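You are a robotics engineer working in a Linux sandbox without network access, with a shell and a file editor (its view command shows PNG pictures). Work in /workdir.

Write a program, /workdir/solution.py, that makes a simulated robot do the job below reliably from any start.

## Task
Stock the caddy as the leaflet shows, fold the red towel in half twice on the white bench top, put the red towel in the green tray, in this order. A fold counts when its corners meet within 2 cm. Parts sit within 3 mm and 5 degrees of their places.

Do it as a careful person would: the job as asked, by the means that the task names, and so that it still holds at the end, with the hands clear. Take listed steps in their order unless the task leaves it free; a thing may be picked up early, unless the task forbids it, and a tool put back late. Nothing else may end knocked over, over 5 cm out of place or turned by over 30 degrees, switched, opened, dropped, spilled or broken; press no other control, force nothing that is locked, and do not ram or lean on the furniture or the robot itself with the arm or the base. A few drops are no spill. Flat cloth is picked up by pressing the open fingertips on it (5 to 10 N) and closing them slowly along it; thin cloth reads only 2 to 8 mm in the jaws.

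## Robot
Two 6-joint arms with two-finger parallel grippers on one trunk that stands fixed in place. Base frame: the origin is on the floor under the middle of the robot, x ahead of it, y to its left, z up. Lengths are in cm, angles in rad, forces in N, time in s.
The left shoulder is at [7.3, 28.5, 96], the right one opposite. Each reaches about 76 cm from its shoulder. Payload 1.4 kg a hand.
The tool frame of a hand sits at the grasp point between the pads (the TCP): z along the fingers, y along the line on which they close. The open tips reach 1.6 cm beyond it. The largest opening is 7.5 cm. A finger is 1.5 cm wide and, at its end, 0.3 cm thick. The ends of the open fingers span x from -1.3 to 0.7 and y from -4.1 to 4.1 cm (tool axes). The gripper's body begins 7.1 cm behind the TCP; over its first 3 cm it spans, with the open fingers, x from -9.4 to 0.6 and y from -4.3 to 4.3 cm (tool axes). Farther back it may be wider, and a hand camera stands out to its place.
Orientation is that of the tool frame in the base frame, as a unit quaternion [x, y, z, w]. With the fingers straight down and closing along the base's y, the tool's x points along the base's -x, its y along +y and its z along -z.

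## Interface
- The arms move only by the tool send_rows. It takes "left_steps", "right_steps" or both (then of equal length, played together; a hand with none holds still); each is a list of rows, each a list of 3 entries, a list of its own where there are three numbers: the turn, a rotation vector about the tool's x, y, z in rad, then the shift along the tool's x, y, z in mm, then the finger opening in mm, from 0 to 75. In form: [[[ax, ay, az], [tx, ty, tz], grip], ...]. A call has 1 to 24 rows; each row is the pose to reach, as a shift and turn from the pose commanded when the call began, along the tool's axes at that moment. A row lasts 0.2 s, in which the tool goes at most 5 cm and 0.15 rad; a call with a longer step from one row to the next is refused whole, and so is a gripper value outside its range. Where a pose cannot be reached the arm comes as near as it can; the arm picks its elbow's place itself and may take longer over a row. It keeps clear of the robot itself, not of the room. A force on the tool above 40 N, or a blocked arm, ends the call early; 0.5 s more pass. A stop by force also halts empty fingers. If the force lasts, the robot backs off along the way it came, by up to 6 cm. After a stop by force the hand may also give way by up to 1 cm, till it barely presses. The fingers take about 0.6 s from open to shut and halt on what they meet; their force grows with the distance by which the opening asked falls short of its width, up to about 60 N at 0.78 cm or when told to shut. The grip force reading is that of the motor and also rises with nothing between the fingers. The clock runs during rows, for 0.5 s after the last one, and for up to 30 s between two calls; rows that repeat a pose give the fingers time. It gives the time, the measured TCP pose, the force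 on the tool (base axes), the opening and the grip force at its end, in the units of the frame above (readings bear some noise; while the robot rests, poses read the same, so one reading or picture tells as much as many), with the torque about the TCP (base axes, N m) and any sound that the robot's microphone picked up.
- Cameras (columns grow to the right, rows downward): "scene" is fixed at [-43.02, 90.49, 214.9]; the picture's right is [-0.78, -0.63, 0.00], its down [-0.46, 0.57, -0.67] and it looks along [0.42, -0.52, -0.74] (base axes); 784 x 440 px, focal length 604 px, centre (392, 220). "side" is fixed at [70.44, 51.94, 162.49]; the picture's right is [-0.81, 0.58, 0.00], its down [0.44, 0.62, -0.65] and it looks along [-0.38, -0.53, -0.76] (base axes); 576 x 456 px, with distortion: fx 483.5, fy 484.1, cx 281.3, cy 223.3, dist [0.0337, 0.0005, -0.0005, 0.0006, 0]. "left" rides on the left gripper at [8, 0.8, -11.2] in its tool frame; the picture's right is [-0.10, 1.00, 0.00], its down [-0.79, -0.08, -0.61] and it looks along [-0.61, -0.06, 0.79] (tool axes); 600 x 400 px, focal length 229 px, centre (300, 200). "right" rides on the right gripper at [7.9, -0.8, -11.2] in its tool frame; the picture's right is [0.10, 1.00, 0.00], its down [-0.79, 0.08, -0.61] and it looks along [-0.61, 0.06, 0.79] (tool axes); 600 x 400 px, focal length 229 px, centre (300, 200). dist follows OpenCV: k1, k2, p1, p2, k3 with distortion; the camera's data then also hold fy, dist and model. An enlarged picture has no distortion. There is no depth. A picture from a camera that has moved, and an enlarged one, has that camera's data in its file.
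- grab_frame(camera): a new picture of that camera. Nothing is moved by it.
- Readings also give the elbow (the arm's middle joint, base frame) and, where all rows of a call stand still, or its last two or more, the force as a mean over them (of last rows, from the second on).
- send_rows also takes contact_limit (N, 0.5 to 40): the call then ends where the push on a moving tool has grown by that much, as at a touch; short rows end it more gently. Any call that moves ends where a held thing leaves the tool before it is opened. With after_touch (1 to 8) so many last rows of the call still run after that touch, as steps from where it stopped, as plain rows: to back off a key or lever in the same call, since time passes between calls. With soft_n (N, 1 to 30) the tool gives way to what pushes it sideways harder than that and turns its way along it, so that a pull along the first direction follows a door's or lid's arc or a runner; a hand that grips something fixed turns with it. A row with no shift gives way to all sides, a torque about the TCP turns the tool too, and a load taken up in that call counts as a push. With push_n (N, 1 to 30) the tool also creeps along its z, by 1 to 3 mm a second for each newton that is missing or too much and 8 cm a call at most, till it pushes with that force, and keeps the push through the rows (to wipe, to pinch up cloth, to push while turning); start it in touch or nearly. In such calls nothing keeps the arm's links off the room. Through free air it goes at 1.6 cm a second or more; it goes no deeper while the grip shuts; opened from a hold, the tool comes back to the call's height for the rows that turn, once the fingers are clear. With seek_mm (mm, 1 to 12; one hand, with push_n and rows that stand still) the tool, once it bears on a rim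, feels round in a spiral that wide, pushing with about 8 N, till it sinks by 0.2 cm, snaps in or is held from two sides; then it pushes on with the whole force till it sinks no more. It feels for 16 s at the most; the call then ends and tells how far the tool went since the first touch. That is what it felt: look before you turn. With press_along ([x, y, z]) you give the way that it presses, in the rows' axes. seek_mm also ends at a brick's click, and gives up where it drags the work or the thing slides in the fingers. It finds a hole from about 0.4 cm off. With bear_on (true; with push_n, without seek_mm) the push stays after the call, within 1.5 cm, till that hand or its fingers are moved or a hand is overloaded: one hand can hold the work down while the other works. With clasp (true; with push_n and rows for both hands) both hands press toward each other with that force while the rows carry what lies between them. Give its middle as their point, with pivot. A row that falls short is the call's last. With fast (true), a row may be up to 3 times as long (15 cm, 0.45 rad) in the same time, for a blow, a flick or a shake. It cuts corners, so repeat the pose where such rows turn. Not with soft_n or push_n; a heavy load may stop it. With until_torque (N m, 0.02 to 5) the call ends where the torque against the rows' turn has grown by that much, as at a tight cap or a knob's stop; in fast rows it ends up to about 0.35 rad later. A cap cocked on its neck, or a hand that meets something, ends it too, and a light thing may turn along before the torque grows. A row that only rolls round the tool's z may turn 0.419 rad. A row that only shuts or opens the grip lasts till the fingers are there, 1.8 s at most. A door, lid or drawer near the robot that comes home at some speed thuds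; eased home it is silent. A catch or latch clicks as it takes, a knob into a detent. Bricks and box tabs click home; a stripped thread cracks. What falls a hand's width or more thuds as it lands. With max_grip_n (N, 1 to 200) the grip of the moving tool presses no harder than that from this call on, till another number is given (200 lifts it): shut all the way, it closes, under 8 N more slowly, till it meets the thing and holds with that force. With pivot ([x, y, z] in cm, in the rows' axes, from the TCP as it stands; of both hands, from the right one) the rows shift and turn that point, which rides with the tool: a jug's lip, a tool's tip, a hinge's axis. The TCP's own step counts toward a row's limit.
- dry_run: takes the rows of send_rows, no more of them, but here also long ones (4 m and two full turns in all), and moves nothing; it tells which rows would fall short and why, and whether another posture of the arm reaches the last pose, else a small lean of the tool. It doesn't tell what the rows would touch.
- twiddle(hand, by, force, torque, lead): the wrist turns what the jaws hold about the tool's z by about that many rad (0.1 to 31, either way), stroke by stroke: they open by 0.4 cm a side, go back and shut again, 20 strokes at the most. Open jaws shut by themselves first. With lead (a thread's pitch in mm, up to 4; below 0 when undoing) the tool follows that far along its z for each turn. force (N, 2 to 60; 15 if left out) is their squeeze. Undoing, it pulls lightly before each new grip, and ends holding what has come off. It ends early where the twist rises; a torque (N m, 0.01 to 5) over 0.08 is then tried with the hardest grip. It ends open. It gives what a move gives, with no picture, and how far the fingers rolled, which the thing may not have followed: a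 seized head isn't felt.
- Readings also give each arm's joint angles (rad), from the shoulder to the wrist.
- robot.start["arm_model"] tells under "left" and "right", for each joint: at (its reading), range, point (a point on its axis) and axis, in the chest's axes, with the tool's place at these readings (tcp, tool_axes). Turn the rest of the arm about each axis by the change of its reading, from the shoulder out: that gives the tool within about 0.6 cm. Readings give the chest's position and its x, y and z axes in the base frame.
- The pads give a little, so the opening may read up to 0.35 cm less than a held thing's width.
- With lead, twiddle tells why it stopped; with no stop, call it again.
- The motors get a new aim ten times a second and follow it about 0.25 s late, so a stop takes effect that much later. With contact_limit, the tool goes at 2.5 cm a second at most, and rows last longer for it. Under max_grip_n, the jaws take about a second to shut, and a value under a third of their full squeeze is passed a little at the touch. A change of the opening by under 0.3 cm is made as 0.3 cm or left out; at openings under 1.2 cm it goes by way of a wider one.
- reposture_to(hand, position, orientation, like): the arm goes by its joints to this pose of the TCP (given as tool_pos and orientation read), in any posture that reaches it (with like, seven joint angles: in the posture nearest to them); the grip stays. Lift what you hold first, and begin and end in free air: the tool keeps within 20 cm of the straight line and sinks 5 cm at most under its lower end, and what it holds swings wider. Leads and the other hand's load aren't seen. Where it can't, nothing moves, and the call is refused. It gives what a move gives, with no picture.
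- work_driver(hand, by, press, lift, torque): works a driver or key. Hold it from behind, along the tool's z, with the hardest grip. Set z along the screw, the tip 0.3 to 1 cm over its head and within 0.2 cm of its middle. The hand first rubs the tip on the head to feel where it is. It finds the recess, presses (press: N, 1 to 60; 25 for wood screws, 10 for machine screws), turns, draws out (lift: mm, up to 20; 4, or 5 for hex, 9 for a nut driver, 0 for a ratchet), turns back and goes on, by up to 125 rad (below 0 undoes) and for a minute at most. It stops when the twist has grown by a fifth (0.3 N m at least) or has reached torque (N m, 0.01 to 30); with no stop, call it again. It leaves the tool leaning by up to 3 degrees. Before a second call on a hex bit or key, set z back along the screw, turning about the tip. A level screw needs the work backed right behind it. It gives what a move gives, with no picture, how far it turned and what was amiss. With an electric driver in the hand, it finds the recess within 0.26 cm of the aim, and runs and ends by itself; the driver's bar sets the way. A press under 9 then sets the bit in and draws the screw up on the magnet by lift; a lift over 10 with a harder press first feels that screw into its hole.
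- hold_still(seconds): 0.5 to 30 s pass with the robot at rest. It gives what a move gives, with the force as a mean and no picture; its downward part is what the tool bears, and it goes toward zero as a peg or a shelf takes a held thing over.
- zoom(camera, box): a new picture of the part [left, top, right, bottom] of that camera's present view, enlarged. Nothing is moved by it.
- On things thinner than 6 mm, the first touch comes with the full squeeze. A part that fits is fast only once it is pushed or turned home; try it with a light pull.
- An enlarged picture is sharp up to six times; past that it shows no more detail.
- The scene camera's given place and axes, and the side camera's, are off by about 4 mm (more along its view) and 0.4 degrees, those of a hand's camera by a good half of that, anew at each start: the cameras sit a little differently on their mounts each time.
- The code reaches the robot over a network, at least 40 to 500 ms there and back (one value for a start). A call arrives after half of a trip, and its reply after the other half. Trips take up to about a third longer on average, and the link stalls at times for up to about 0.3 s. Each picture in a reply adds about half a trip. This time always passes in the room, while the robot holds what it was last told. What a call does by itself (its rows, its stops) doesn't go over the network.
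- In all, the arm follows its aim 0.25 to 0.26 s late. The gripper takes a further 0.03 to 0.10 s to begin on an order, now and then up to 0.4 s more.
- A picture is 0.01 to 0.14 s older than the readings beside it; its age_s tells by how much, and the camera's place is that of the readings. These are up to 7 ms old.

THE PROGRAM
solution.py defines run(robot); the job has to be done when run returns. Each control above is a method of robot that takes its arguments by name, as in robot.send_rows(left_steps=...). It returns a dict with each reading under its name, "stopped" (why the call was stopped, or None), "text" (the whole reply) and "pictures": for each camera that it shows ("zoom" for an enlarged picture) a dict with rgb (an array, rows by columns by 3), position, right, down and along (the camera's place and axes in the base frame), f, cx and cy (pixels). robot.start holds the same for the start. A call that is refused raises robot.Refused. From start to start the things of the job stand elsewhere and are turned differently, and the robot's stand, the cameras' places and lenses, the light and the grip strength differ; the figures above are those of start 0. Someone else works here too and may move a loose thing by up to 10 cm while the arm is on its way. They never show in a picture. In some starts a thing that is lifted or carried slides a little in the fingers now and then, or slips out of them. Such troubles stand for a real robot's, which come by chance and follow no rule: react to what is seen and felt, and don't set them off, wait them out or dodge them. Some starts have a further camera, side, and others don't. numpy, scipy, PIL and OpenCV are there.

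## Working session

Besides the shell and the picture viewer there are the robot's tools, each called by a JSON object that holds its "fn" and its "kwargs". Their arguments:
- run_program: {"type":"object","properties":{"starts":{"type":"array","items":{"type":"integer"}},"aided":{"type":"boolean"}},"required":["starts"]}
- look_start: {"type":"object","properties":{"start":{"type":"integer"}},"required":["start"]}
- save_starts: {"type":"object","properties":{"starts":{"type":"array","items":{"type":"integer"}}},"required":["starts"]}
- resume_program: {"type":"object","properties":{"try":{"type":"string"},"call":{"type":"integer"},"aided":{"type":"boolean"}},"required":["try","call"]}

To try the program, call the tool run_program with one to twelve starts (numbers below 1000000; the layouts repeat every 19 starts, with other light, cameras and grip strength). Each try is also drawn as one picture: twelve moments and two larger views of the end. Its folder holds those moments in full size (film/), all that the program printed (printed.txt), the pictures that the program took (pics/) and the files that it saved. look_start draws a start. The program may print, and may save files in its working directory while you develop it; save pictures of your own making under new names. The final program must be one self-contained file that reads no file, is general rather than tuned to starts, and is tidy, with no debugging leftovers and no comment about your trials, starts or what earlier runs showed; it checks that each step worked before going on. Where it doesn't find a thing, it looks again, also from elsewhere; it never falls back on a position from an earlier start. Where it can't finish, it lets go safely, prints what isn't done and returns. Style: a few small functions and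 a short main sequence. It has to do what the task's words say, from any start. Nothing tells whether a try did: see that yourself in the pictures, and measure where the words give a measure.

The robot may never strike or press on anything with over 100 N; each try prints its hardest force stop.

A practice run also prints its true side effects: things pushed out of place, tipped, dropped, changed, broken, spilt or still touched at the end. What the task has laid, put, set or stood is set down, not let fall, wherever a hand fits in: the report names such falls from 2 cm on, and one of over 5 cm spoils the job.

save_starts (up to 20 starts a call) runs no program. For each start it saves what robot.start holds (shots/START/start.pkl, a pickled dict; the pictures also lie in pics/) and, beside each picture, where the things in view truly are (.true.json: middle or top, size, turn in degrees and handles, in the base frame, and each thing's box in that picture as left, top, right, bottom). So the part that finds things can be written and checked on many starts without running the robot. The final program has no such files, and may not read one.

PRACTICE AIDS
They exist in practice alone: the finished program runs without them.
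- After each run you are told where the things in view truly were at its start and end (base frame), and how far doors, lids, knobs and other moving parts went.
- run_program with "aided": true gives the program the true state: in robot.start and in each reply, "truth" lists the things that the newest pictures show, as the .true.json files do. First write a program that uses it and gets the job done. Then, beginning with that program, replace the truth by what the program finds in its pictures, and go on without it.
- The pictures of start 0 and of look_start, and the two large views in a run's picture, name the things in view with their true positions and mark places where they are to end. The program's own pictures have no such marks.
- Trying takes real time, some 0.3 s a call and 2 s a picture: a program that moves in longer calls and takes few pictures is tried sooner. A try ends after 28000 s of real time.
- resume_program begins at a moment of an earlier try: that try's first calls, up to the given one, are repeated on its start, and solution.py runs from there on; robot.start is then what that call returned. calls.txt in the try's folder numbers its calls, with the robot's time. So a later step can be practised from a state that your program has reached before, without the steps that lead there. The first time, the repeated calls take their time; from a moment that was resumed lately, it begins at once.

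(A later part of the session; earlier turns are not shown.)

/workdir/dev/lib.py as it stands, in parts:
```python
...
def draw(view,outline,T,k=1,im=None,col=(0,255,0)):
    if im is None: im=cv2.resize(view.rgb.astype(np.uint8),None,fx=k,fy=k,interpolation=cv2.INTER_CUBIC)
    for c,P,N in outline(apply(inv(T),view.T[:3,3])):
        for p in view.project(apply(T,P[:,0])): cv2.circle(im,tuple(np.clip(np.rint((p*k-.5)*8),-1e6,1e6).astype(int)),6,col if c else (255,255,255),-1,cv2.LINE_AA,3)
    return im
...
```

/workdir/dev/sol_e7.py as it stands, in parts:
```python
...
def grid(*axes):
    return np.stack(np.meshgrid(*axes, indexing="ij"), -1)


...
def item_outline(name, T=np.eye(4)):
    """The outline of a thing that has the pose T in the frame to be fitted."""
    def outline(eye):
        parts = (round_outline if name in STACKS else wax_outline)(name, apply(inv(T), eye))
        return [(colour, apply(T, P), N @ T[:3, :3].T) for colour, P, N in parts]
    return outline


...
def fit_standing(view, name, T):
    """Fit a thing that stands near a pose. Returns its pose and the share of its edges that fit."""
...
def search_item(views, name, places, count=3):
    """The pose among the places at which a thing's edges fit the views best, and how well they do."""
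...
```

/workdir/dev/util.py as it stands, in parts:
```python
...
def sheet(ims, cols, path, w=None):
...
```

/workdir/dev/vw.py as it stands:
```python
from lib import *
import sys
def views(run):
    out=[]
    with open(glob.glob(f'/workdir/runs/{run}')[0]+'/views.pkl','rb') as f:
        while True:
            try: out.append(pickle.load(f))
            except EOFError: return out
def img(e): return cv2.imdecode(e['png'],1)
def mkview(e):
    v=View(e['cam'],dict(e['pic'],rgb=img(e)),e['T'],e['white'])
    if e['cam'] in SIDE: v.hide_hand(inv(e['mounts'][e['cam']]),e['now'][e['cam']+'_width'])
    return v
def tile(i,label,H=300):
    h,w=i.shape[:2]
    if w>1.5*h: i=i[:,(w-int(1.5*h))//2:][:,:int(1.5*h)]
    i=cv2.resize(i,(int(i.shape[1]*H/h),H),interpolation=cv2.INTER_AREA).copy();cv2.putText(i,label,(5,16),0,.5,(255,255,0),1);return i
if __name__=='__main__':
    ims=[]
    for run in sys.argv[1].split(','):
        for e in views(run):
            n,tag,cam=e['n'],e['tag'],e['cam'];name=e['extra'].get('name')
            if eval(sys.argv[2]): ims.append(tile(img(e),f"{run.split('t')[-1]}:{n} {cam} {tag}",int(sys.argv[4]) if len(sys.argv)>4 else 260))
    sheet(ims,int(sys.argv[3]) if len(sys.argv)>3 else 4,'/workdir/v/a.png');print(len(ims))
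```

```bash
cd /workdir/runs; for s in 27 31 21; do echo "== $s"; sed -n '/STOCKED/,$p' 012_start$s/log.txt | cut -d']' -f2- | cut -c1-200; done
```

```text
== 27
 STOCKED
 start w 7.51 7.45 37.4 -3.6 74.3 | 51.6 0.4 74.3 | 63.9 -1.9 76.3 | 43.9 -19.7 74.3 0.34 79.6 tips
 over w 3.81 3.75 37.4 -3.6 74.3 | 51.6 0.4 74.3 | 63.9 -1.9 76.3 | 43.9 -19.7 74.3 0.34 79.6 tips
 pinched w 0.35 0.3 37.6 -3.8 76.6 | 51.6 0.4 74.3 | 64.4 -3.3 76.7 | 43.3 -18.6 76.0 0.33 79.5 tips [38.1 -3.5 75.6] [ 44.1 -17.8  76. ]
 hang1 w 0.35 0.3 35.1 21.9 106.4 | 37.1 24.1 81.1 | 35.7 -16.8 79.1 | 35.3 -17.0 104.9 0.2 107.4 tips [ 35.9  21.3 105.3] [ 36.1 -15.9 105.1]
 laid1 w 0.35 0.3 27.1 22.0 75.8 | 54.7 24.0 74.5 | 55.8 -17.6 74.3 | 27.2 -16.8 75.0 0.93 76.3 tips [27.5 21.7 74.7] [ 27.7 -15.9  74.9]
 flat1 w 7.48 7.51 26.3 22.5 75.2 | 54.7 24.0 74.5 | 55.9 -17.6 74.3 | 26.9 -16.9 74.5 0.95 75.7 tips
 lift2 w 0.38 0.35 28.0 23.9 74.5 | 53.8 23.6 74.5 | 53.8 -18.1 74.3 | 29.5 -17.8 74.5 0.91 77.4 tips [40.8 21.9 76. ] [ 41.8 -16.4  76. ]
 hang2 w 0.38 0.35 39.9 20.9 78.0 | 40.9 20.2 78.2 | 39.9 -21.1 78.8 | 38.4 -20.5 77.9 0.15 92.5 tips [40.8 18.9 91.1] [ 41.  -19.3  90.9]
 fold1 held w 0.38 0.35 43.2 20.6 74.3 | 43.7 20.0 74.9 | 42.5 -21.6 74.8 | 42.7 -21.1 74.3 0.49 77.0 tips [30.3 18.5 75.8] [ 30.4 -19.3  76.1]
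 fold1 w 7.48 7.45 43.2 20.6 74.3 | 43.8 20.0 74.9 | 42.6 -21.6 74.8 | 42.8 -21.1 74.3 0.5 75.9 tips
 F1 0.4 [-0.6  0.6 -0.6] [ 0.2  0.5 -0.5]
 STOP stopped in row 2 (left hand): the force on the tool passed its limit at 40 N (the readings are from after the 
 scoop 38 [36.22 20.45]
 pinch3 w 0.27 7.45 42.6 19.7 76.0 | 43.3 19.5 76.3 | 42.5 -21.6 74.8 | 42.8 -21.1 74.3 0.49 76.8 tips [36.3 17.9 75.6]
 hang3 w 0.27 7.45 40.3 18.5 118.3 | 41.1 18.1 119.3 | 47.2 18.6 79.4 | 41.5 20.5 76.6 0.08 120.0 tips [ 36.1  14.7 118.1]
 drag3 w 0.24 7.45 48.2 -15.3 86.1 | 41.1 -12.5 101.4 | 47.9 4.6 74.9 | 42.4 8.0 74.6 0.29 102.2 tips [ 36.3 -16.  100.8]
 near3 w 0.24 7.45 47.8 -12.0 74.8 | 45.0 4.6 76.8 | 47.9 4.6 74.9 | 42.4 8.0 74.7 0.3 79.1 tips [38.1  3.8 77.2]
 fold2 held w 0.24 7.45 47.7 -11.7 74.8 | 44.8 5.1 75.7 | 47.9 4.6 75.0 | 42.5 8.1 74.8 0.3 79.1 tips [37.8  4.1 75.8]
 unhand3 w 3.19 7.45 47.8 -11.7 74.8 | 44.7 4.9 75.1 | 48.0 4.7 75.0 | 42.5 8.2 74.8 0.3 79.0 tips
 fold2 w 7.51 7.45 47.8 -11.7 74.8 | 44.7 4.9 75.1 | 48.0 4.7 75.0 | 42.5 8.2 74.8 0.3 79.0 tips
 F2 20.6 L [[2.1, -13.2, -0.1], [-1.1, 3.4, 0.2], [2.2, 3.2, 0.1], [-3.3, 6.7, -0.1]]
 pinch4 w 0.84 7.45 47.8 -11.6 74.8 | 44.7 4.5 77.1 | 47.9 4.9 74.7 | 42.0 4.3 74.8 0.28 79.1 tips [40.1  4.2 74.9]
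 lift4 w 0.81 7.45 50.8 -8.9 85.6 | 44.0 -8.9 102.1 | 47.5 -7.6 100.5 | 41.6 -8.5 99.5 0.1 102.1 tips [40.  -9.  99.3]
 hang5 w 0.73 7.45 56.5 47.3 85.5 | 56.6 43.3 102.1 | 55.1 46.1 98.4 | 55.5 40.1 100.4 0.09 102.1 tips [ 55.8  38.8 100.4]
 tray held w 0.73 7.45 51.5 46.5 75.3 | 35.2 42.8 77.0 | 33.9 44.2 74.7 | 35.5 39.4 75.9 0.28 78.9 tips [35.5 38.2 76. ]
 end w 7.45 7.45 51.5 46.5 75.3 | 34.8 42.3 77.1 | 33.7 44.7 74.8 | 32.5 39.8 74.7 0.29 78.9 tips
 END 20.1 [[13.4, 3.1, -0.2], [-3.3, -1.0, 1.6], [-4.4, 1.4, -0.7], [-5.6, -3.5, -0.8]] K [-5.86  5.69]
== 31
 STOCKED
 start w 7.51 7.51 37.1 19.8 74.3 | 50.5 14.5 74.5 | 58.8 3.3 76.4 | 31.6 0.1 74.3 0.37 79.7 tips
 over w 3.8 3.78 37.1 19.8 74.3 | 50.5 14.5 74.5 | 58.8 3.3 76.4 | 31.6 0.1 74.3 0.37 79.7 tips
 pinched w 0.41 0.29 36.9 19.3 77.2 | 50.5 14.6 74.5 | 57.9 1.7 77.0 | 31.1 0.5 76.4 0.35 79.7 tips [37.4 19.  76.1] [32.5  1.1 75.9]
 hang1 w 0.41 0.25 40.3 27.7 105.8 | 43.3 31.5 84.6 | 44.1 -8.9 80.2 | 39.9 -11.9 105.7 0.14 108.6 tips [ 41.1  27.  105.1] [ 41.3 -10.6 105.4]
 laid1 w 0.41 0.23 32.9 27.2 76.0 | 57.8 31.7 75.2 | 60.4 -9.9 74.3 | 32.0 -11.8 75.4 0.89 77.9 tips [33.  26.7 75. ] [ 33.  -10.5  74.8]
 flat1 w 7.51 7.51 29.4 28.5 74.4 | 57.8 31.7 75.2 | 60.6 -9.8 74.3 | 31.4 -11.4 74.6 0.97 75.4 tips
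 lift2 w 0.4 0.38 30.6 29.5 74.5 | 55.5 31.3 75.2 | 58.0 -10.1 74.3 | 32.3 -11.9 74.6 0.89 77.7 tips [43.4 29.1 75.9] [46.2 -9.3 75.8]
 hang2 w 0.4 0.38 45.0 30.6 77.0 | 46.8 30.2 79.4 | 45.7 -10.5 79.1 | 44.2 -10.9 76.2 0.12 92.7 tips [44.5 28.8 91. ] [44.6 -9.3 90.9]
 fold1 held w 0.38 0.36 48.3 30.4 74.3 | 47.1 30.4 75.8 | 46.3 -10.9 74.9 | 47.7 -11.4 74.4 0.5 77.3 tips [34.5 28.8 75.8] [34.3 -8.9 76.2]
 fold1 w 7.47 7.45 48.3 30.4 74.3 | 47.2 30.4 75.8 | 46.3 -10.9 74.9 | 47.7 -11.4 74.4 0.5 77.2 tips
 F1 0.4 [ 1.1  0.  -1.5] [ 1.4 -0.5 -0.5]
 STOP stopped in row 5 (right hand): the force on the tool passed its limit at 40 N (the readings are from after the
 scoop 35 [ 39.66 -11.02]
 pinch3 w 7.47 0.34 48.3 30.4 74.3 | 47.2 30.4 75.8 | 45.9 -10.7 75.4 | 47.2 -11.2 75.0 0.49 77.2 tips [40.2 -8.7 75.2]
 drag3 w 7.47 0.23 46.9 9.7 74.3 | 46.0 8.9 75.8 | 45.4 -18.3 99.4 | 34.9 -21.9 79.2 0.35 100.4 tips [ 39.7 -17.7  99.5]
 near3 w 7.47 0.23 46.9 9.6 74.3 | 46.0 8.9 75.7 | 45.3 6.1 77.3 | 35.7 -15.2 74.3 0.32 78.0 tips [39.4  6.2 77.1]
 fold2 held w 7.47 0.23 47.1 10.1 74.3 | 46.1 9.3 75.7 | 45.3 7.0 76.9 | 35.7 -14.0 74.7 0.31 77.8 tips [39.3  7.1 76.1]
 NOTE right proached as far as the arm can: row 3 (row 3: the arm would meet the other arm; short by 1.0 cm and 0.017 rad) fold2 held
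 BLOCKED fold2 held unhand x_fold2
 NOTE right proached as far as the arm can: row 1 (row 1: the arm would meet the other arm; short by 2.9 cm and 0.017 rad) fold2 held
 BLOCKED fold2 held rise unhand
 unhand3 w 7.47 3.22 47.1 10.1 74.3 | 46.1 9.3 75.7 | 44.5 8.2 76.0 | 35.2 -13.9 75.0 0.31 78.0 tips
 NOTE right proached as far as the arm can: row 1 (row 1: the arm would meet the other arm; short by 3.0 cm and 0.017 rad) unhand3
 BLOCKED unhand3 rise travel
 fold2 w 7.47 7.51 47.1 10.1 74.3 | 46.1 9.3 75.7 | 44.5 8.2 76.0 | 35.1 -14.1 74.8 0.32 78.0 tips
 F2 27.1 R [[3.9, 6.7, -0.9], [2.9, 5.9, 0.5], [1.3, 4.8, 0.8], [-8.1, -17.5, -0.4]]
 pinch4 w 0.83 7.51 45.3 10.2 74.3 | 45.3 9.0 76.4 | 44.7 7.7 76.2 | 34.9 -13.7 75.4 0.29 77.9 tips [37.1  6.7 74.9]
 lift4 w 0.68 7.51 29.7 -6.2 84.4 | 44.8 -6.3 100.1 | 45.0 -6.5 99.3 | 38.6 -12.7 80.6 0.12 102.0 tips [ 37.2  -6.6 100. ]
 hang5 w 0.58 7.51 59.0 38.8 83.9 | 58.5 50.6 100.0 | 56.6 51.1 74.7 | 64.7 40.3 78.4 0.15 102.1 tips [ 61.3  44.6 100.4]
 tray held w 0.58 7.51 56.2 36.4 76.3 | 41.0 51.5 75.9 | 55.8 51.1 74.7 | 63.4 39.8 79.5 0.28 81.7 tips [40.5 44.5 75.8]
 end w 7.51 7.51 56.2 36.4 76.3 | 40.8 51.6 75.5 | 55.8 51.1 74.7 | 63.4 39.8 79.5 0.29 81.7 tips
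 END 25.5 [[2.2, -8.3, -0.2], [-13.3, 6.9, -1.0], [1.7, 6.4, -1.8], [9.4, -4.9, 3.0]] K [4.78 1.5 ]
== 21
 STOCKED
 start w 7.5 7.5 46.7 23.9 74.3 | 59.8 18.4 74.3 | 68.3 7.0 76.8 | 41.0 3.7 74.3 0.37 79.5 tips
 over w 3.81 3.83 46.7 23.9 74.3 | 59.8 18.4 74.3 | 68.3 7.0 76.8 | 41.0 3.7 74.3 0.37 79.5 tips
 pinched w 0.61 0.32 46.0 23.5 76.4 | 59.8 18.5 74.4 | 67.6 5.3 76.8 | 40.3 4.0 75.4 0.35 79.3 tips [46.7 23.1 75.7] [41.7  4.7 75.6]
 hang1 w 0.48 0.31 45.5 32.1 105.4 | 47.7 36.0 84.9 | 49.2 -3.9 80.0 | 45.4 -6.3 104.7 0.16 108.2 tips [ 46.5  31.4 105. ] [ 46.5  -5.2 105.3]
 laid1 w 0.42 0.31 37.9 32.1 75.4 | 58.7 36.7 74.3 | 64.0 -3.9 74.3 | 37.5 -6.5 74.4 0.81 77.3 tips [38.5 31.5 74.6] [38.6 -5.2 74.7]
 flat1 w 7.5 7.48 34.8 31.4 74.3 | 58.7 36.7 74.3 | 64.0 -3.9 74.3 | 35.8 -6.8 74.3 0.89 77.5 tips
 over w 3.81 3.77 34.8 31.4 74.3 | 58.7 36.7 74.3 | 64.0 -3.9 74.3 | 35.8 -6.8 74.3 0.89 77.5 tips
 pinched w 0.41 0.48 34.8 31.1 77.3 | 58.7 36.7 74.3 | 64.0 -4.2 74.3 | 35.6 -6.5 76.5 0.89 77.8 tips [36.  30.6 76.1] [36.4 -5.5 76. ]
 hang1 w 0.41 0.46 44.7 32.0 106.0 | 48.4 33.5 79.5 | 50.3 -7.4 80.9 | 45.4 -6.4 105.7 0.12 107.3 tips [ 46.5  31.3 105.3] [ 46.5  -5.2 105.6]
 laid1 w 0.41 0.46 36.3 31.5 76.2 | 63.4 34.3 74.7 | 61.8 -7.5 74.3 | 37.2 -6.3 75.1 0.84 77.0 tips [37.6 31.1 75. ] [38.  -5.2 74.6]
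 flat1 w 7.46 7.5 35.3 32.7 74.6 | 63.4 34.3 74.7 | 61.8 -7.5 74.3 | 37.4 -6.9 74.3 0.87 76.6 tips
 over w 3.76 3.79 35.3 32.7 74.6 | 63.4 34.3 74.7 | 61.8 -7.5 74.3 | 37.4 -6.9 74.3 0.87 76.6 tips
 pinched w 0.37 0.37 34.9 32.8 77.2 | 63.4 34.3 74.7 | 61.8 -7.5 74.3 | 37.6 -6.5 76.9 0.86 77.4 tips [36.2 31.6 76. ] [38.3 -5.6 75.9]
 hang1 w 0.37 0.37 44.4 32.6 105.8 | 48.8 34.6 80.8 | 49.8 -5.4 78.0 | 45.3 -6.7 106.2 0.11 107.7 tips [ 46.4  31.6 105.4] [ 46.5  -5.6 105.6]
 laid1 w 0.37 0.24 36.2 32.5 75.9 | 63.1 36.3 74.7 | 66.6 -5.3 74.3 | 37.8 -6.3 75.8 0.9 76.6 tips [37.7 31.5 74.8] [38.5 -5.2 74.9]
 flat1 w 7.5 7.5 35.6 32.6 75.6 | 63.1 36.3 74.7 | 66.8 -5.3 74.3 | 37.6 -6.8 74.3 0.93 76.5 tips
 lift2 w 0.37 0.36 35.9 33.5 74.5 | 61.2 36.0 74.7 | 64.5 -5.4 74.3 | 38.8 -7.5 74.3 0.87 77.5 tips [49.4 33.4 75.9] [52.9 -4.8 75.9]
 hang2 w 0.37 0.36 48.7 35.5 76.7 | 51.3 34.8 79.2 | 50.4 -6.2 79.6 | 47.4 -6.0 77.0 0.15 92.7 tips [50.5 33.7 91.1] [50.4 -4.4 91.3]
 fold1 held w 0.36 0.36 53.4 35.3 74.4 | 51.5 35.4 75.2 | 51.5 -6.4 74.9 | 53.2 -6.6 74.6 0.51 77.0 tips [39.3 33.8 75.8] [39.6 -4.4 75.8]
 fold1 w 7.46 7.45 53.4 35.3 74.5 | 51.6 35.4 75.3 | 51.6 -6.4 74.9 | 53.3 -6.6 74.5 0.51 77.0 tips
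 F1 0.8 [ 1.8 -0.1 -0.8] [ 1.7 -0.2 -0.4]
 STOP stopped in row 3 (right hand): the force on the tool passed its limit at 40 N (the readings are from after the
 scoop 35 [45.14 -6.45]
 pinch3 w 7.46 0.34 53.4 35.3 74.4 | 51.6 35.4 75.3 | 50.7 -6.0 75.5 | 52.4 -6.3 75.3 0.5 77.0 tips [45.4 -3.9 75.3]
 drag3 w 7.46 0.24 52.0 15.4 74.6 | 50.8 14.1 75.2 | 50.2 -15.0 99.0 | 40.1 -17.3 78.8 0.35 100.2 tips [ 45.1 -12.9  99.3]
 NOTE right oached as far as the arm can: row 16 (row 16: the arm would meet the other arm; short by 0.7 cm and 0.017 rad) drag3
 BLOCKED drag3 x_fold2 x_towel
 near3 w 7.46 0.24 52.0 15.3 74.6 | 50.8 13.9 75.2 | 49.3 6.2 85.5 | 40.4 -13.8 74.3 0.35 86.7 tips [44.1  4.7 85.7]
 NOTE right proached as far as the arm can: row 1 (row 1: the arm would meet the other arm; short by 0.7 cm and 0.017 rad) near3
 BLOCKED near3 x_fold2 x_towel
 fold2 held w 7.46 0.24 52.0 15.3 74.6 | 50.8 13.9 75.2 | 49.3 6.2 85.4 | 40.4 -13.8 74.3 0.35 86.6 tips [44.1  4.7 85.7]
 NOTE right approached as far as the arm can: row 2 (row 2: the arm would meet the other arm; short by 0.6 cm and 0.0 rad) fold2 held
 NOTE right proached as far as the arm can: row 1 (row 1: the arm would meet the other arm; short by 1.2 cm and 0.035 rad) fold2 held
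 BLOCKED fold2 held unhand x_fold2
 NOTE right proached as far as the arm can: row 1 (row 1: the arm would meet the other arm; short by 3.0 cm and 0.017 rad) fold2 held
 BLOCKED fold2 held rise unhand
 unhand3 w 7.46 3.25 52.0 15.3 74.6 | 50.8 13.9 75.2 | 48.5 10.9 76.1 | 40.4 -13.7 74.3 0.35 78.2 tips
 NOTE right proached as far as the arm can: row 1 (row 1: the arm would meet the other arm; short by 2.9 cm and 0.017 rad) unhand3
 BLOCKED unhand3 rise travel
 fold2 w 7.46 7.5 52.0 15.3 74.6 | 50.8 13.9 75.2 | 48.5 10.9 76.1 | 40.4 -13.7 74.3 0.35 78.2 tips
 F2 31.2 R [[4.1, 8.7, -0.5], [2.9, 7.3, 0.2], [0.6, 4.3, 1.0], [-7.5, -20.3, -0.8]]
 STOP stopped in row 3 (left hand): the force on the tool passed its limit at 40 N (the readings are from after the 
 pinch4 w 0.31 7.5 51.4 14.9 75.5 | 50.3 13.6 75.7 | 48.4 10.8 76.1 | 40.4 -13.7 74.3 0.34 78.1 tips [42.1 12.4 75.6]
 lift4 w 0.27 7.5 51.5 -0.5 100.7 | 49.8 -1.7 101.5 | 48.8 -6.9 76.5 | 42.1 -16.4 74.3 0.17 101.9 tips [ 42.1  -0.8 100.9]
 hang5 w 0.27 7.5 71.5 54.0 97.5 | 71.2 53.2 100.2 | 62.7 34.4 75.8 | 66.2 23.1 74.3 0.27 102.2 tips [ 66.   49.4 100.8]
 tray held w 0.27 7.5 50.9 56.6 75.3 | 48.7 56.5 75.9 | 62.4 34.8 75.8 | 66.6 23.6 74.3 0.36 79.3 tips [46.  49.4 75.9]
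 end w 7.5 7.5 51.7 56.9 74.7 | 49.5 56.8 75.5 | 62.4 34.8 75.8 | 66.6 23.6 74.3 0.37 79.2 tips
 END 37.4 [[-5.8, 13.9, -0.4], [-8.0, 13.8, 0.4], [4.9, -8.2, 0.7], [9.0, -19.5, -0.8]] K [ 3.08 -5.02]
```

```bash
cd /workdir/dev; python3 vw.py 012_start27 "n>=88 and cam in ('side','left')" 4 330
```

```text
16
```

View /workdir/v/a.png

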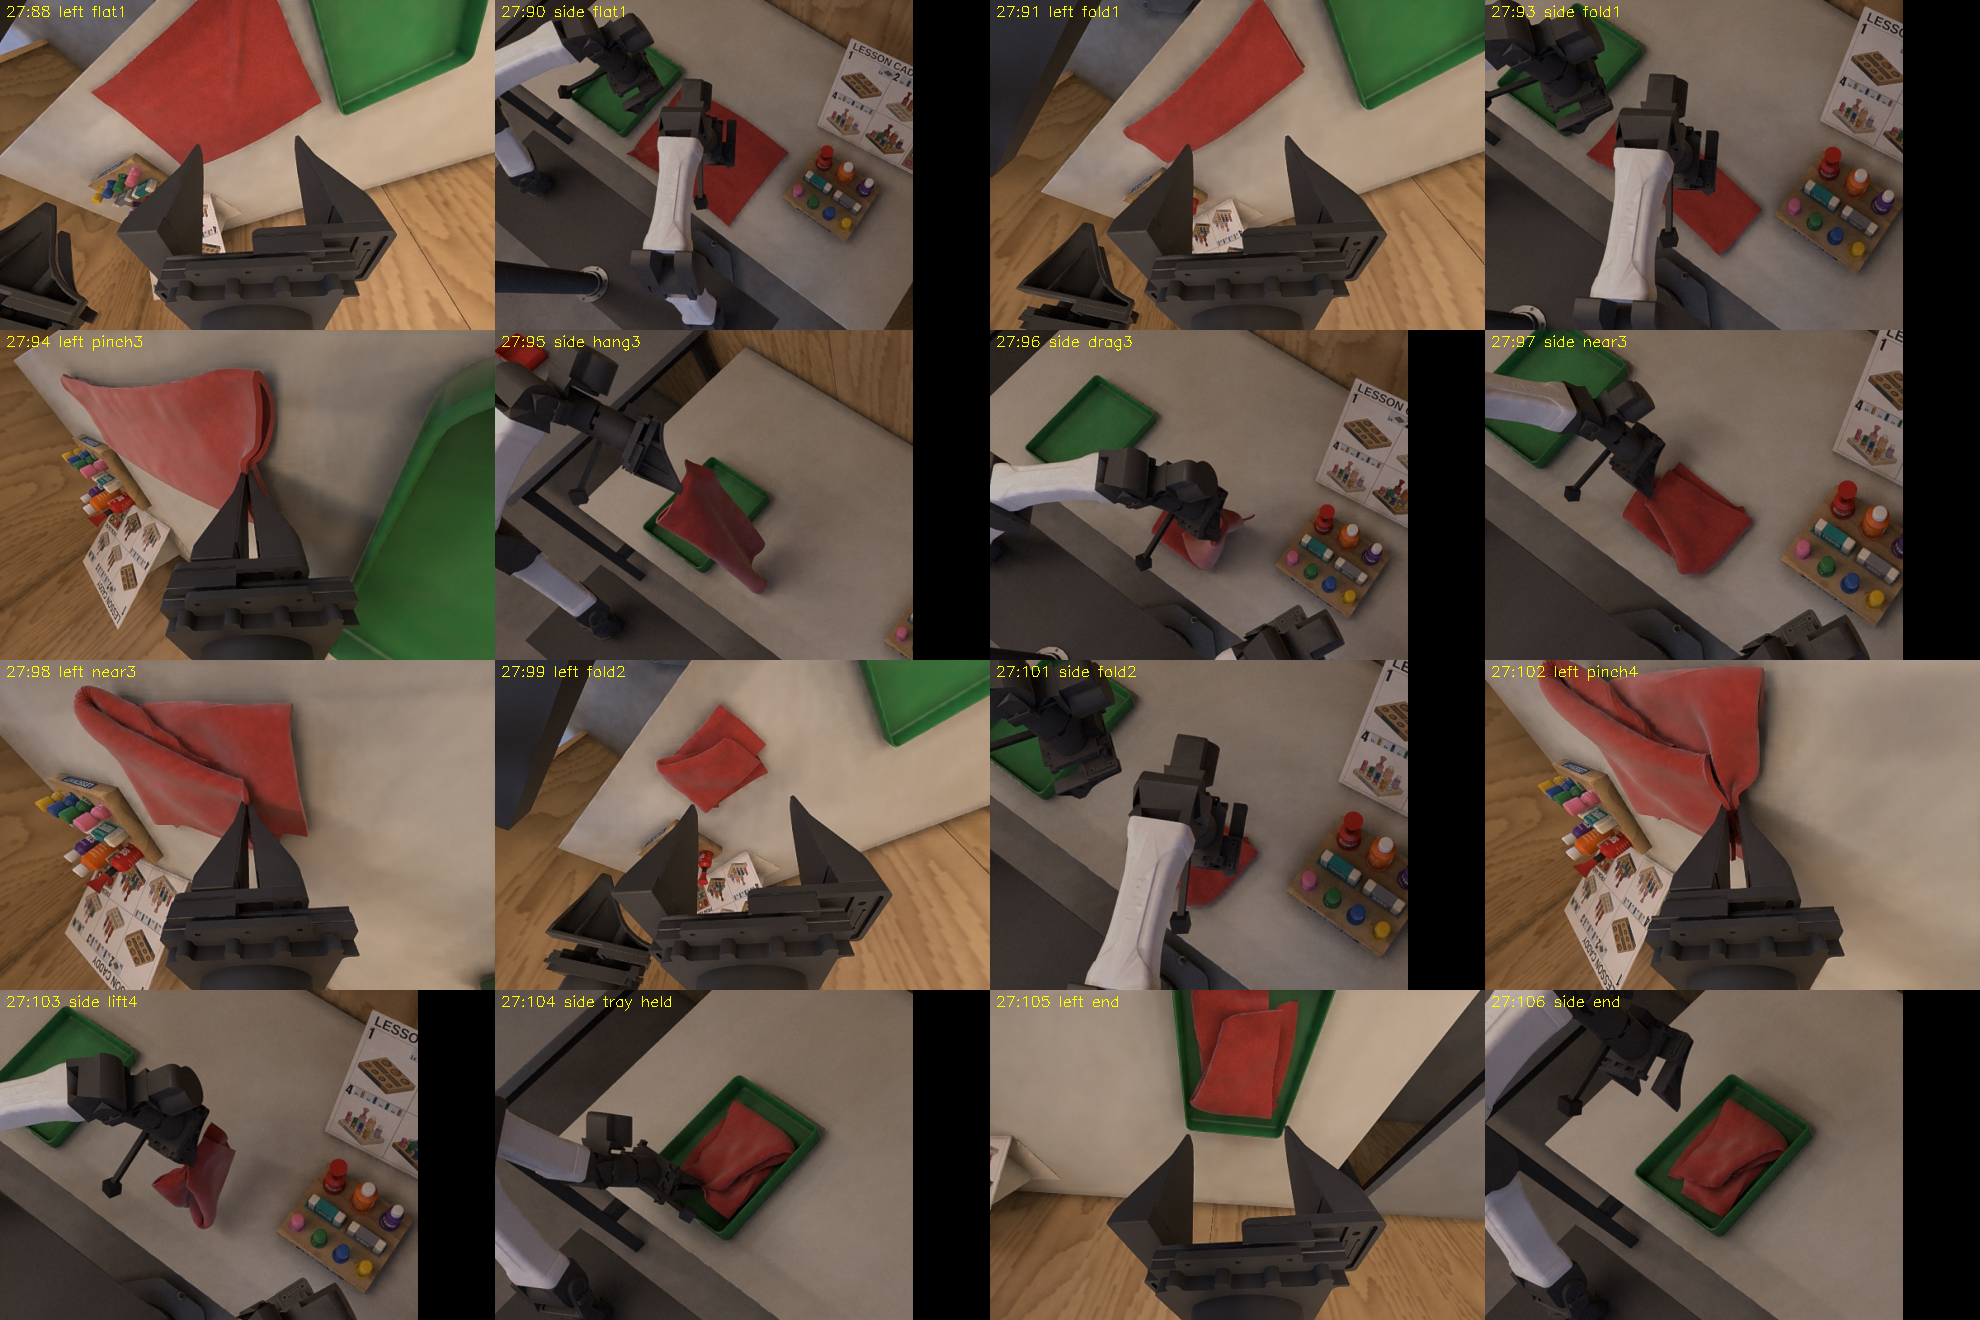

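```bash
cd /workdir/dev; python3 vw.py 012_start27,012_start21,012_start34,012_start31 "tag in ('hang1',) or tag=='flat1' and cam=='left'" 4 330; grep -n "def \|^ST" e3.py e4.py e5.py e6.py | cut -c1-110
```

```text
16
e3.py:3:def true_of(rig,name,near):
e3.py:8:def settle(rig,T,tries=4):
e3.py:18:def friction(rig,T):
e3.py:29:def x_survey(rig):
e3.py:33:def x_stock(rig,s):
e3.py:78:def fingertips(hand,xy,yaw,tilt,lift):
e3.py:81:def corners(rig):
e3.py:85:def report(rig,tag,cams=('scene','side')):
e3.py:90:def pinch(rig,G,opening):
e3.py:99:def let_go(rig,hands,opening=3.0):
e3.py:101:def overview(rig,tag):
e3.py:105:def x_towel(rig,s,var):
e3.py:110:    def both(x,z,w,**k): return {h:fingertips(h,(x,yc+SIDE[h]*w/2),-90*SIDE[h],20,z) for h in SIDE}
e3.py:111:    def run_(L,speed=11): return rig.move({h:[l[h] for l in L] for h in SIDE},speed)
e3.py:128:    def over(d,z): return {h:fingertips(h,low.mean(0)[:2]+SIDE[h]*w/2*u+v*d,-90*SIDE[h],20,z) for h 
e3.py:149:def run(robot):
e4.py:3:def true_rel(rig,name):
e4.py:11:def wrap(fn,before=None,after=None):
e4.py:13:    def g(*a,**k):
e4.py:19:def _tag(t):
e4.py:20:    def b(rig,name=None,*a,**k): rig.tag=t;rig.extra['name']=name if isinstance(name,str) else None
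e4.py:23:def _tk(rig,name,things): rig.tag='take';rig.extra=dict(name=name,things=dict(things))
e4.py:25:def _sb(rig,name,held,filled): rig.tag='sight';rig.extra.update(name=name,item=held,filled=list(fille
e4.py:26:def _sa(r,rig,name,held,filled):
e4.py:31:def _lb(rig,name,held,aim,aside): rig.trace=lambda:foot(rig,name,held);rig.traced=[]
e4.py:32:def _la(r,rig,name,held,aim,aside): rig.trace=None;rig.say('  lower',r,' '.join(str(v) for v in rig.t
e4.py:37:def clear_yaw(h,xy,yaw): return yaw
e4.py:38:def corners(rig):
e4.py:42:def report(rig,tag,cams=('scene',)):
e4.py:48:def overview(rig,tag):
e4.py:52:def dry(rig,h,T):
e4.py:56:def x_towel(rig,s,var):
e4.py:59:    def both(x,z,w,y=None): return {h:fingertips(h,(x,(yc if y is None else y)+SIDE[h]*w/2),z,Y[h]) f
e4.py:60:    def run_(L,speed=11): return rig.move({h:[l[h] for l in L] for h in SIDE},speed)
e4.py:86:    def over(d,z):
e4.py:96:    def arc(a):
e4.py:113:def run(robot):
e5.py:2:def corners(rig):
e5.py:6:def report(rig,tag,cams=()):
e5.py:12:def overview(rig,tag,m=None):
e5.py:16:def lay_path(L,lam,drag=1.):
e5.py:18:def x_towel(rig,s,var):
e5.py:21:    def both(x,z,w,lean=0): return {h:fingertips(h,(x,yc+SIDE[h]*w/2),z,Y[h],SIDE[h]*lean) for h in S
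e5.py:22:    def run_(L,speed=11): return rig.move({h:[l[h] for l in L] for h in SIDE},speed)
e5.py:30:    def spread():
e5.py:39:    def repinch(C,iu):
e5.py:56:        def over(d,z):
e5.py:75:        def face(depth,z,w):
e5.py:92:ST=[18,2,0,15,9,12,14,7,3,5,6,8]
e5.py:93:def VAR(s):
e5.py:96:def run(robot):
e6.py:2:def corners(rig):
e6.py:6:def report(rig,tag,cams=()):
e6.py:12:def overview(rig,tag,m=None,hands=SIDE):
e6.py:17:def lay_path(L,lam,drag=1.):
e6.py:19:def holding(hand,xy,lift,yaw,lean=0):
e6.py:23:def spread_of(C): return max(norm((a-b)[:2]) for a in C for b in C)
e6.py:24:def x_spread(rig,B,var):
e6.py:26:    def both(x,z,w,lean=0): return {h:fingertips(h,(x,yc+SIDE[h]*w/2),z,Y[h],SIDE[h]*lean) for h in S
e6.py:27:    def run_(L,speed=11): return rig.move({h:[l[h] for l in L] for h in SIDE},speed)
e6.py:43:def x_fold1(rig,B,var,C):
e6.py:45:    def both(x,z,w,lean=0): return {h:fingertips(h,(x,yc+SIDE[h]*w/2),z,-90*SIDE[h],SIDE[h]*lean) for
e6.py:46:    def run_(L,speed=11): return rig.move({h:[l[h] for l in L] for h in SIDE},speed)
e6.py:56:def x_fold2(rig,B,var,C):
e6.py:66:    def two(c,z,yaw,l1,l2,w=var['w2']): return {h:holding(h,c+SIDE[h]*w/2*ray(yaw),z,yaw,-s*l1 if h==
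e6.py:67:    def run_(L,speed=9): return rig.move({h:[l[h] for l in L] for h in SIDE},speed)
e6.py:75:def x_transfer(rig,B,var,C):
e6.py:80:        def face(depth,z,w):
e6.py:100:def x_towel(rig,s,var):
e6.py:103:ST=[18,2,0,15,9,12,14,7,3,4,6,8]
e6.py:104:def VAR(s):
e6.py:108:def run(robot):
```

View /workdir/v/a.png

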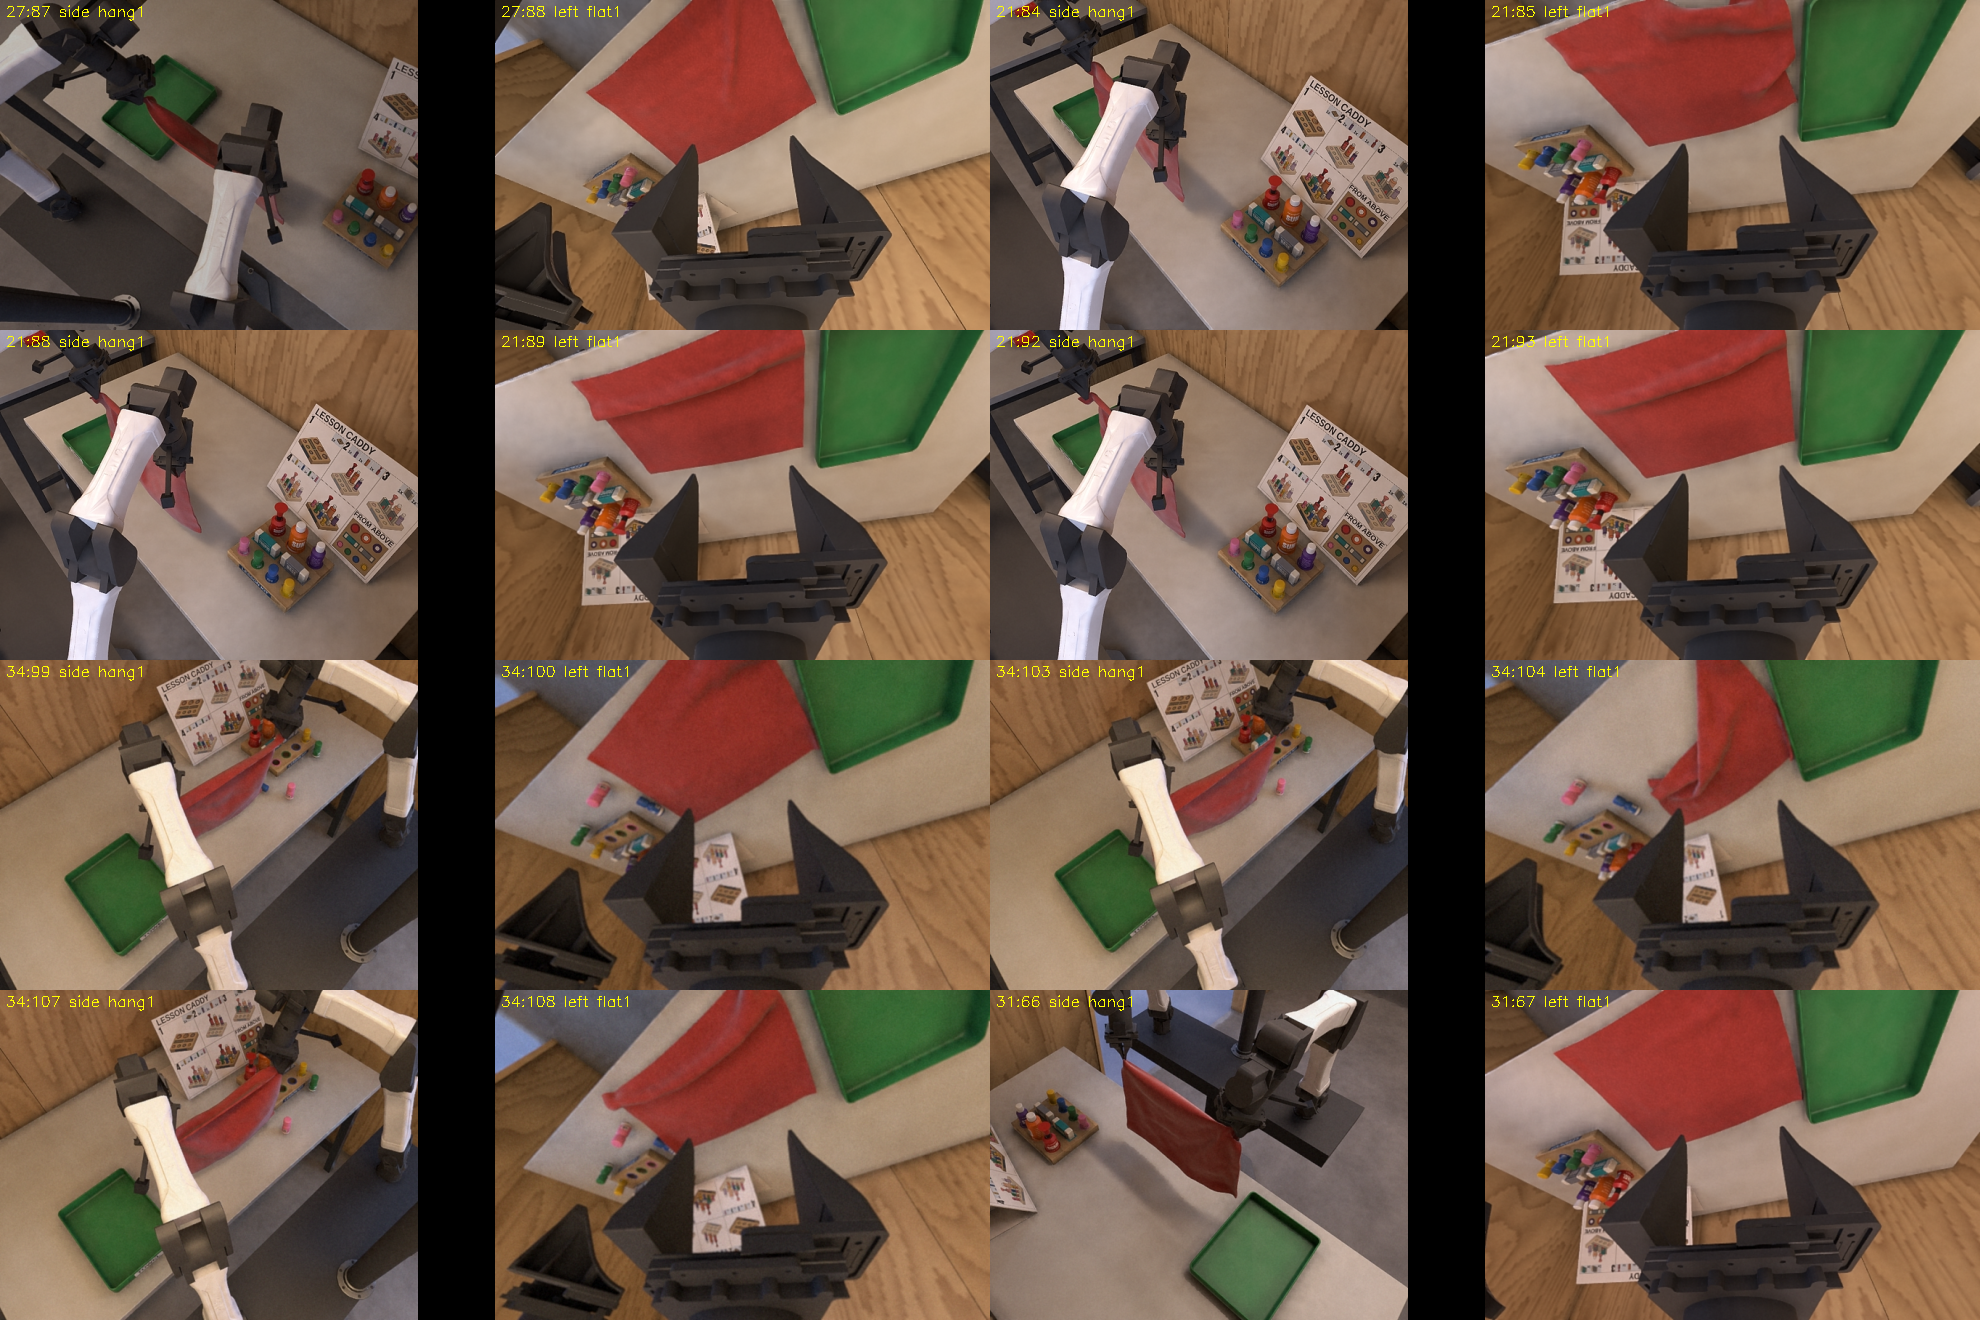

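```bash
cd /workdir/runs; sed -n '1,47p' 012_start34/log.txt | cut -c1-210 | grep -v "sight\|seated True"; grep -n "def dry" -A4 ../dev/e4.py; grep -h -B6 "PUTBACK" 012_start21/log.txt 012_start27/log.txt 012_start28/log.txt | cut -c1-200
```

```text
[38 48 p11] layout 15 {'k': 'R', 'sh': 0.8, 'off': 5, 'lam': 50, 'le': 30, 'dl': 2.0, 't': (6, 50)} [ 0.25 -0.09]
[45 60 p14] survey {'spray': [36.0, -14.4], 'lotion': [35.7, -32.5], 'horn': [57.6, -62.7], 'teal': [37.0, -60.8], 'yellow': [39.2, -39.3], 'blue': [54.5, -20.7], 'green': [46.0, -47.5], 'pink': [40.1, -26.1], 
[59 74 p16] take spray True 3.4 36.1 moved [ 0.04 -0.01] tilt 35
[86 111 p18]   lower False spray 7 [-0.71  0.21 -0.52] [ 1.01 -0.23  0.97] [ 0.34 -0.15 -0.  ] [ 0.06 -0.03 -0.43] [ 0.61 -0.3  -0.44] true (array([ 0.7 , -0.2 , -0.05]), 3)
[87 113 p18] PUTBACK spray
[105 137 p21] survey {'spray': [36.3, -14.4], 'lotion': [35.7, -32.8], 'horn': [57.8, -62.8], 'teal': [37.1, -60.9], 'yellow': [39.3, -39.4], 'blue': [54.8, -20.8], 'green': [46.3, -47.3], 'pink': [40.2, -26.3]
[119 149 p23] take spray True 3.4 36.4 moved [0.13 0.13] tilt 42
[143 177 p25]   lower True spray 8 [ 0.2  -0.09  0.27] [ 0.03 -0.07 -0.56] [ 0.07  0.12 -0.63] [-0.17 -0.01 -2.03] [-0.13  0.   -1.99] true (array([-0.2 ,  0.  , -1.75]), 1)
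[160 193 p28] take lotion True 4.43 35.4 moved [0.17 0.21] tilt 35
[186 218 p30]   lower True lotion 8 [ 0.17 -0.1   0.06] [-0.01 -0.05 -0.3 ] [-0.09 -0.02 -0.42] [-0.25 -0.07 -2.27] [-0.19  0.08 -2.22] true (array([-0.1, -0.1, -2.1]), 1)
[202 234 p33] take horn True 3.91 36.0 moved [-0.21 -0.23] tilt 49
[225 265 p35]   lower False horn 7 [ 0.21 -0.05  0.88] [0.03 0.08 0.09] [ 0.09 -0.03 -0.3 ] [ 0.1  -0.25 -0.29] [ 0.14 -0.28 -0.4 ] true (array([ 0.1 , -0.2 , -0.25]), 1)
[228 270 p36]   SLID horn [ 0.    0.03  0.    0.    0.   -0.01]
[239 282 p36]   lower False horn 7 [ 0.17 -0.02  0.47] [ 0.12 -0.07 -0.11] [ 0.4  -0.05 -0.12] [ 0.58 -0.16 -0.16] [ 0.95 -0.24 -0.15] true (array([ 0.7 , -0.4 , -0.05]), 2)
[242 287 p37]   SLID horn [ 0.    0.03  0.    0.01  0.01 -0.02]
[248 293 p37]   lower True horn 6 [-0.15  0.06  0.57] [ 0.14 -0.02  0.51] [ 0.01  0.01 -0.17] [-0.11  0.02 -0.74] [-0.11 -0.04 -2.32] true (array([-0.  , -0.1 , -2.15]), 1)
[264 307 p39] take grey True 2.14 36.1 moved [-0.03  0.09] tilt 0
[287 338 p41]   lower True grey 6 [-0.35  0.14  0.44] [ 0.16 -0.04  0.66] [ 0.42 -0.11 -0.23] [ 0.   -0.   -0.75] [ 0.03  0.01 -1.64] true (array([-0.3 ,  0.1 , -1.65]), 5)
[303 356 p43] take teal True 2.16 35.4 moved [-0.    0.12] tilt 7
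[326 402 p45]   lower True teal 6 [ 0.46 -0.08  1.12] [-0.68  0.1   0.11] [ 0.12  0.05 -0.13] [-0.13  0.02 -0.81] [-0.14 -0.06 -1.95] true (array([-0.2 ,  0.  , -1.85]), 3)
[344 431 p48] take yellow True 2.45 36.3 moved [0.19 0.23] tilt 21
[359 462 p50]   lower True yellow 6 [0.1  0.08 0.83] [-0.01  0.28  0.43] [-0.07 -0.13 -0.18] [-0.1   0.04 -0.82] [-0.13  0.02 -2.19] true (array([-0.1 , -0.1 , -2.15]), 0)
[376 490 p52] STOP stopped in row 1 (right hand): the held thing left the tool; the commanded pose is now the measured one
[377 492 p52] take blue False 4.36 0.0 moved [1.32 0.34] tilt 21
[405 533 p61] survey {'blue': [47.7, -22.1], 'green': [47.6, -47.2], 'pink': [40.3, -26.4]}
52:def dry(rig,h,T):
53-    s=twist(inv(rig.read(h))@rig.read_tool(h,T))
54-    try: r=rig.robot.dry_run(**{h+'_steps':[[s[:3].tolist(),(10*s[3:]).tolist(),40]]});rig.say('dry',h,list(r),r['text'][-300:])
55-    except Exception as e: rig.say('dry err',e)
56-def x_towel(rig,s,var):
[233 267 p37]   SLID horn [ 0.    0.01  0.    0.21 -0.01  0.12]
[233 267 p37]   sight horn foot [-0.02  0.19  2.49] dheld [ 0.44 -0.24  0.1 ] 0.5 err [-0.03  0.14 -0.06] tilt 0.4 1
[244 280 p37]   lower False horn 7 [-0.03 -0.18  0.33] [ 0.29  0.04 -0.01] [ 0.45  0.11 -0.1 ] [ 0.43  0.02 -0.16] [ 0.91 -0.14 -0.23] true (array([ 0.7 , -0.2 , -0.05]), 2)
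[250 289 p38]   SLID horn [ 0.    0.01  0.    0.21 -0.01  0.13]
[250 289 p38]   sight horn foot [ 0.03 -0.01  1.83] dheld [ 0.39 -0.25  0.17] 0.4 err [ 0.03  0.07 -0.02] tilt 0.2 1
[261 301 p38]   lower False horn 7 [0.   0.06 0.21] [ 0.    0.05 -0.2 ] [-0.03 -0.03 -0.31] [ 0.05 -0.28 -0.32] [ 0.06 -0.19 -0.43] true (array([ 0.  ,  0.  , -0.25]), 1)
[262 303 p38] PUTBACK horn
--
[243 299 p36]   sight horn foot [-0.04  0.07  1.8 ] dheld [ 0.22 -0.03  0.08] 0.5 err [-0.06 -0.11 -0.15] tilt 0.8 4
[255 313 p36]   lower False horn 7 [0.   0.08 0.33] [0.18 0.02 0.42] [ 0.09 -0.03 -0.34] [ 0.05  0.   -0.39] [ 0.51  0.01 -0.35] true (array([0.5 , 0.2 , 0.05]), 4)
[262 323 p37]   sight horn foot [ 0.07 -0.1   2.29] dheld [ 0.22 -0.05  0.06] 0.5 err [-0.03 -0.07 -0.26] tilt 0.3 4
[274 336 p37]   lower False horn 7 [ 0.07 -0.13  0.55] [ 0.07  0.1  -0.23] [ 0.04  0.01 -0.32] [ 0.12  0.11 -0.37] [ 0.5   0.18 -0.33] true (array([ 0.5 ,  0.3 , -0.05]), 4)
[281 345 p38]   sight horn foot [-0.1   0.07  2.08] dheld [ 0.22 -0.01  0.05] 0.5 err [-0.08 -0.15 -0.17] tilt 0.2 4
[293 358 p38]   lower False horn 7 [ 0.01 -0.07  0.48] [ 0.16 -0.06  0.04] [ 0.13 -0.   -0.34] [ 0.11 -0.06 -0.36] [ 0.28  0.02 -0.39] true (array([ 0.3 ,  0.1 , -0.05]), 4)
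[294 360 p38] PUTBACK horn
--
[303 372 p43]   sight yellow foot [0.17 0.1  2.58] dheld [ 0.04  0.05 -0.07] 0.5 err [-0.12  0.    0.03] tilt 0.0 0
[315 387 p43]   lower False yellow 7 [ 0.02 -0.01  0.44] [0.37 0.07 0.07] [ 0.33 -0.14  0.05] [ 0.33 -0.01 -0.07] [ 0.57 -0.05 -0.07] true (array([ 0.6 , -0.1 , -0.05]), 1)
[318 395 p44]   sight yellow foot [ 0.25 -0.03  2.75] dheld [ 0.09  0.04 -0.07] 0.3 err [-0.2  -0.03  0.1 ] tilt 0.9 1
[330 415 p44]   lower False yellow 7 [ 0.05 -0.03  0.45] [ 0.22 -0.02 -0.01] [ 0.25  0.03 -0.04] [ 0.26 -0.04 -0.06] [ 0.78 -0.14 -0.07] true (array([ 0.9 , -0.2 , -0.05]), 2)
[334 425 p45]   sight yellow foot [ 0.17 -0.25  2.66] dheld [ 0.09 -0.03 -0.13] 0.7 err [-0.14  0.08  0.11] tilt 0.5 1
[345 450 p45]   lower False yellow 7 [0.01 0.05 0.35] [ 0.19 -0.02  0.1 ] [ 0.46 -0.04  0.01] [ 0.44 -0.12 -0.01] [ 0.67 -0.12 -0.02] true (array([ 0.8 , -0.1 , -0.05]), 2)
[346 453 p45] PUTBACK yellow
```

```bash
cd /workdir/dev; cat > q9.py <<'E'
from vw import *
V=views('012_start34');ims=[]
for e in V:
    if e['n'] in (19,20,50,51,52,53):
        t=[(t['centre'],t['tilt']) for t in e['truth'] if t['name']=='face zinc stick' and t['centre'][1]>-25]
        print(e['n'],e['tag'],e['cam'],t,e['at']['right'][:3,3])
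        v=mkview(e);im=img(e)
        if e['n']==51:
            T=e['extra']['things']['blue'];print(T[:3,3]);F,s=fit_standing(v,'blue',T);print(F[:3,3],s);F2,s2=search_item([v],'blue',T[:2,3]+grid(np.arange(-1.6,1.7,.4),np.arange(-1.6,1.7,.4)).reshape(-1,2));print(F2[:3,3],s2)
            im=draw(v,item_outline('blue'),F2);im=draw(v,item_outline('blue'),F,im=im,col=(255,0,0))
        if e['n']>=51: ims.append(im)
sheet(ims,3,'/workdir/v/a.png')
E
python3 q9.py; grep -n "" ../runs/012_start34/calls.txt | awk -F'[ :]+' '$0 ~ /t *=? *37[0-9]|37[0-9]\.[0-9]/' | head -12 | cut -c1-200; head -3 ../runs/012_start34/calls.txt | cut -c1-200
```

```text
19 survey right [([54.3, -21.0, 77.5], 0)] [ 33.52 -39.17  99.98]
20 survey right [([54.3, -21.0, 77.5], 0)] [ 34.82 -55.27 100.18]
50 seated right [([54.3, -21.0, 77.5], 0)] [ 52.9  -48.79  98.03]
51 take right [([54.3, -21.0, 77.5], 0)] [ 54.16 -21.05  84.19]
[ 54.84 -20.8   74.  ]
[ 56.15 -20.46  74.  ] 0.5454545617103577
[ 56.15 -20.46  74.  ] 0.5454545617103577
52 survey right [([50.1, -21.9, 75.3], 90)] [ 34.37 -21.75  99.39]
53 survey right [([50.1, -21.9, 75.3], 90)] [ 33.43 -38.62 100.3 ]
251:251 370.0 s send_rows
252:252 370.2 s zoom
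253:253 371.5 s send_rows
254:254 372.6 s send_rows
255:255 373.6 s send_rows
256:256 375.9 s send_rows
257:257 377.2 s send_rows
258:258 379.4 s send_rows
1 0.2 s zoom
2 4.2 s send_rows
3 4.5 s zoom
```

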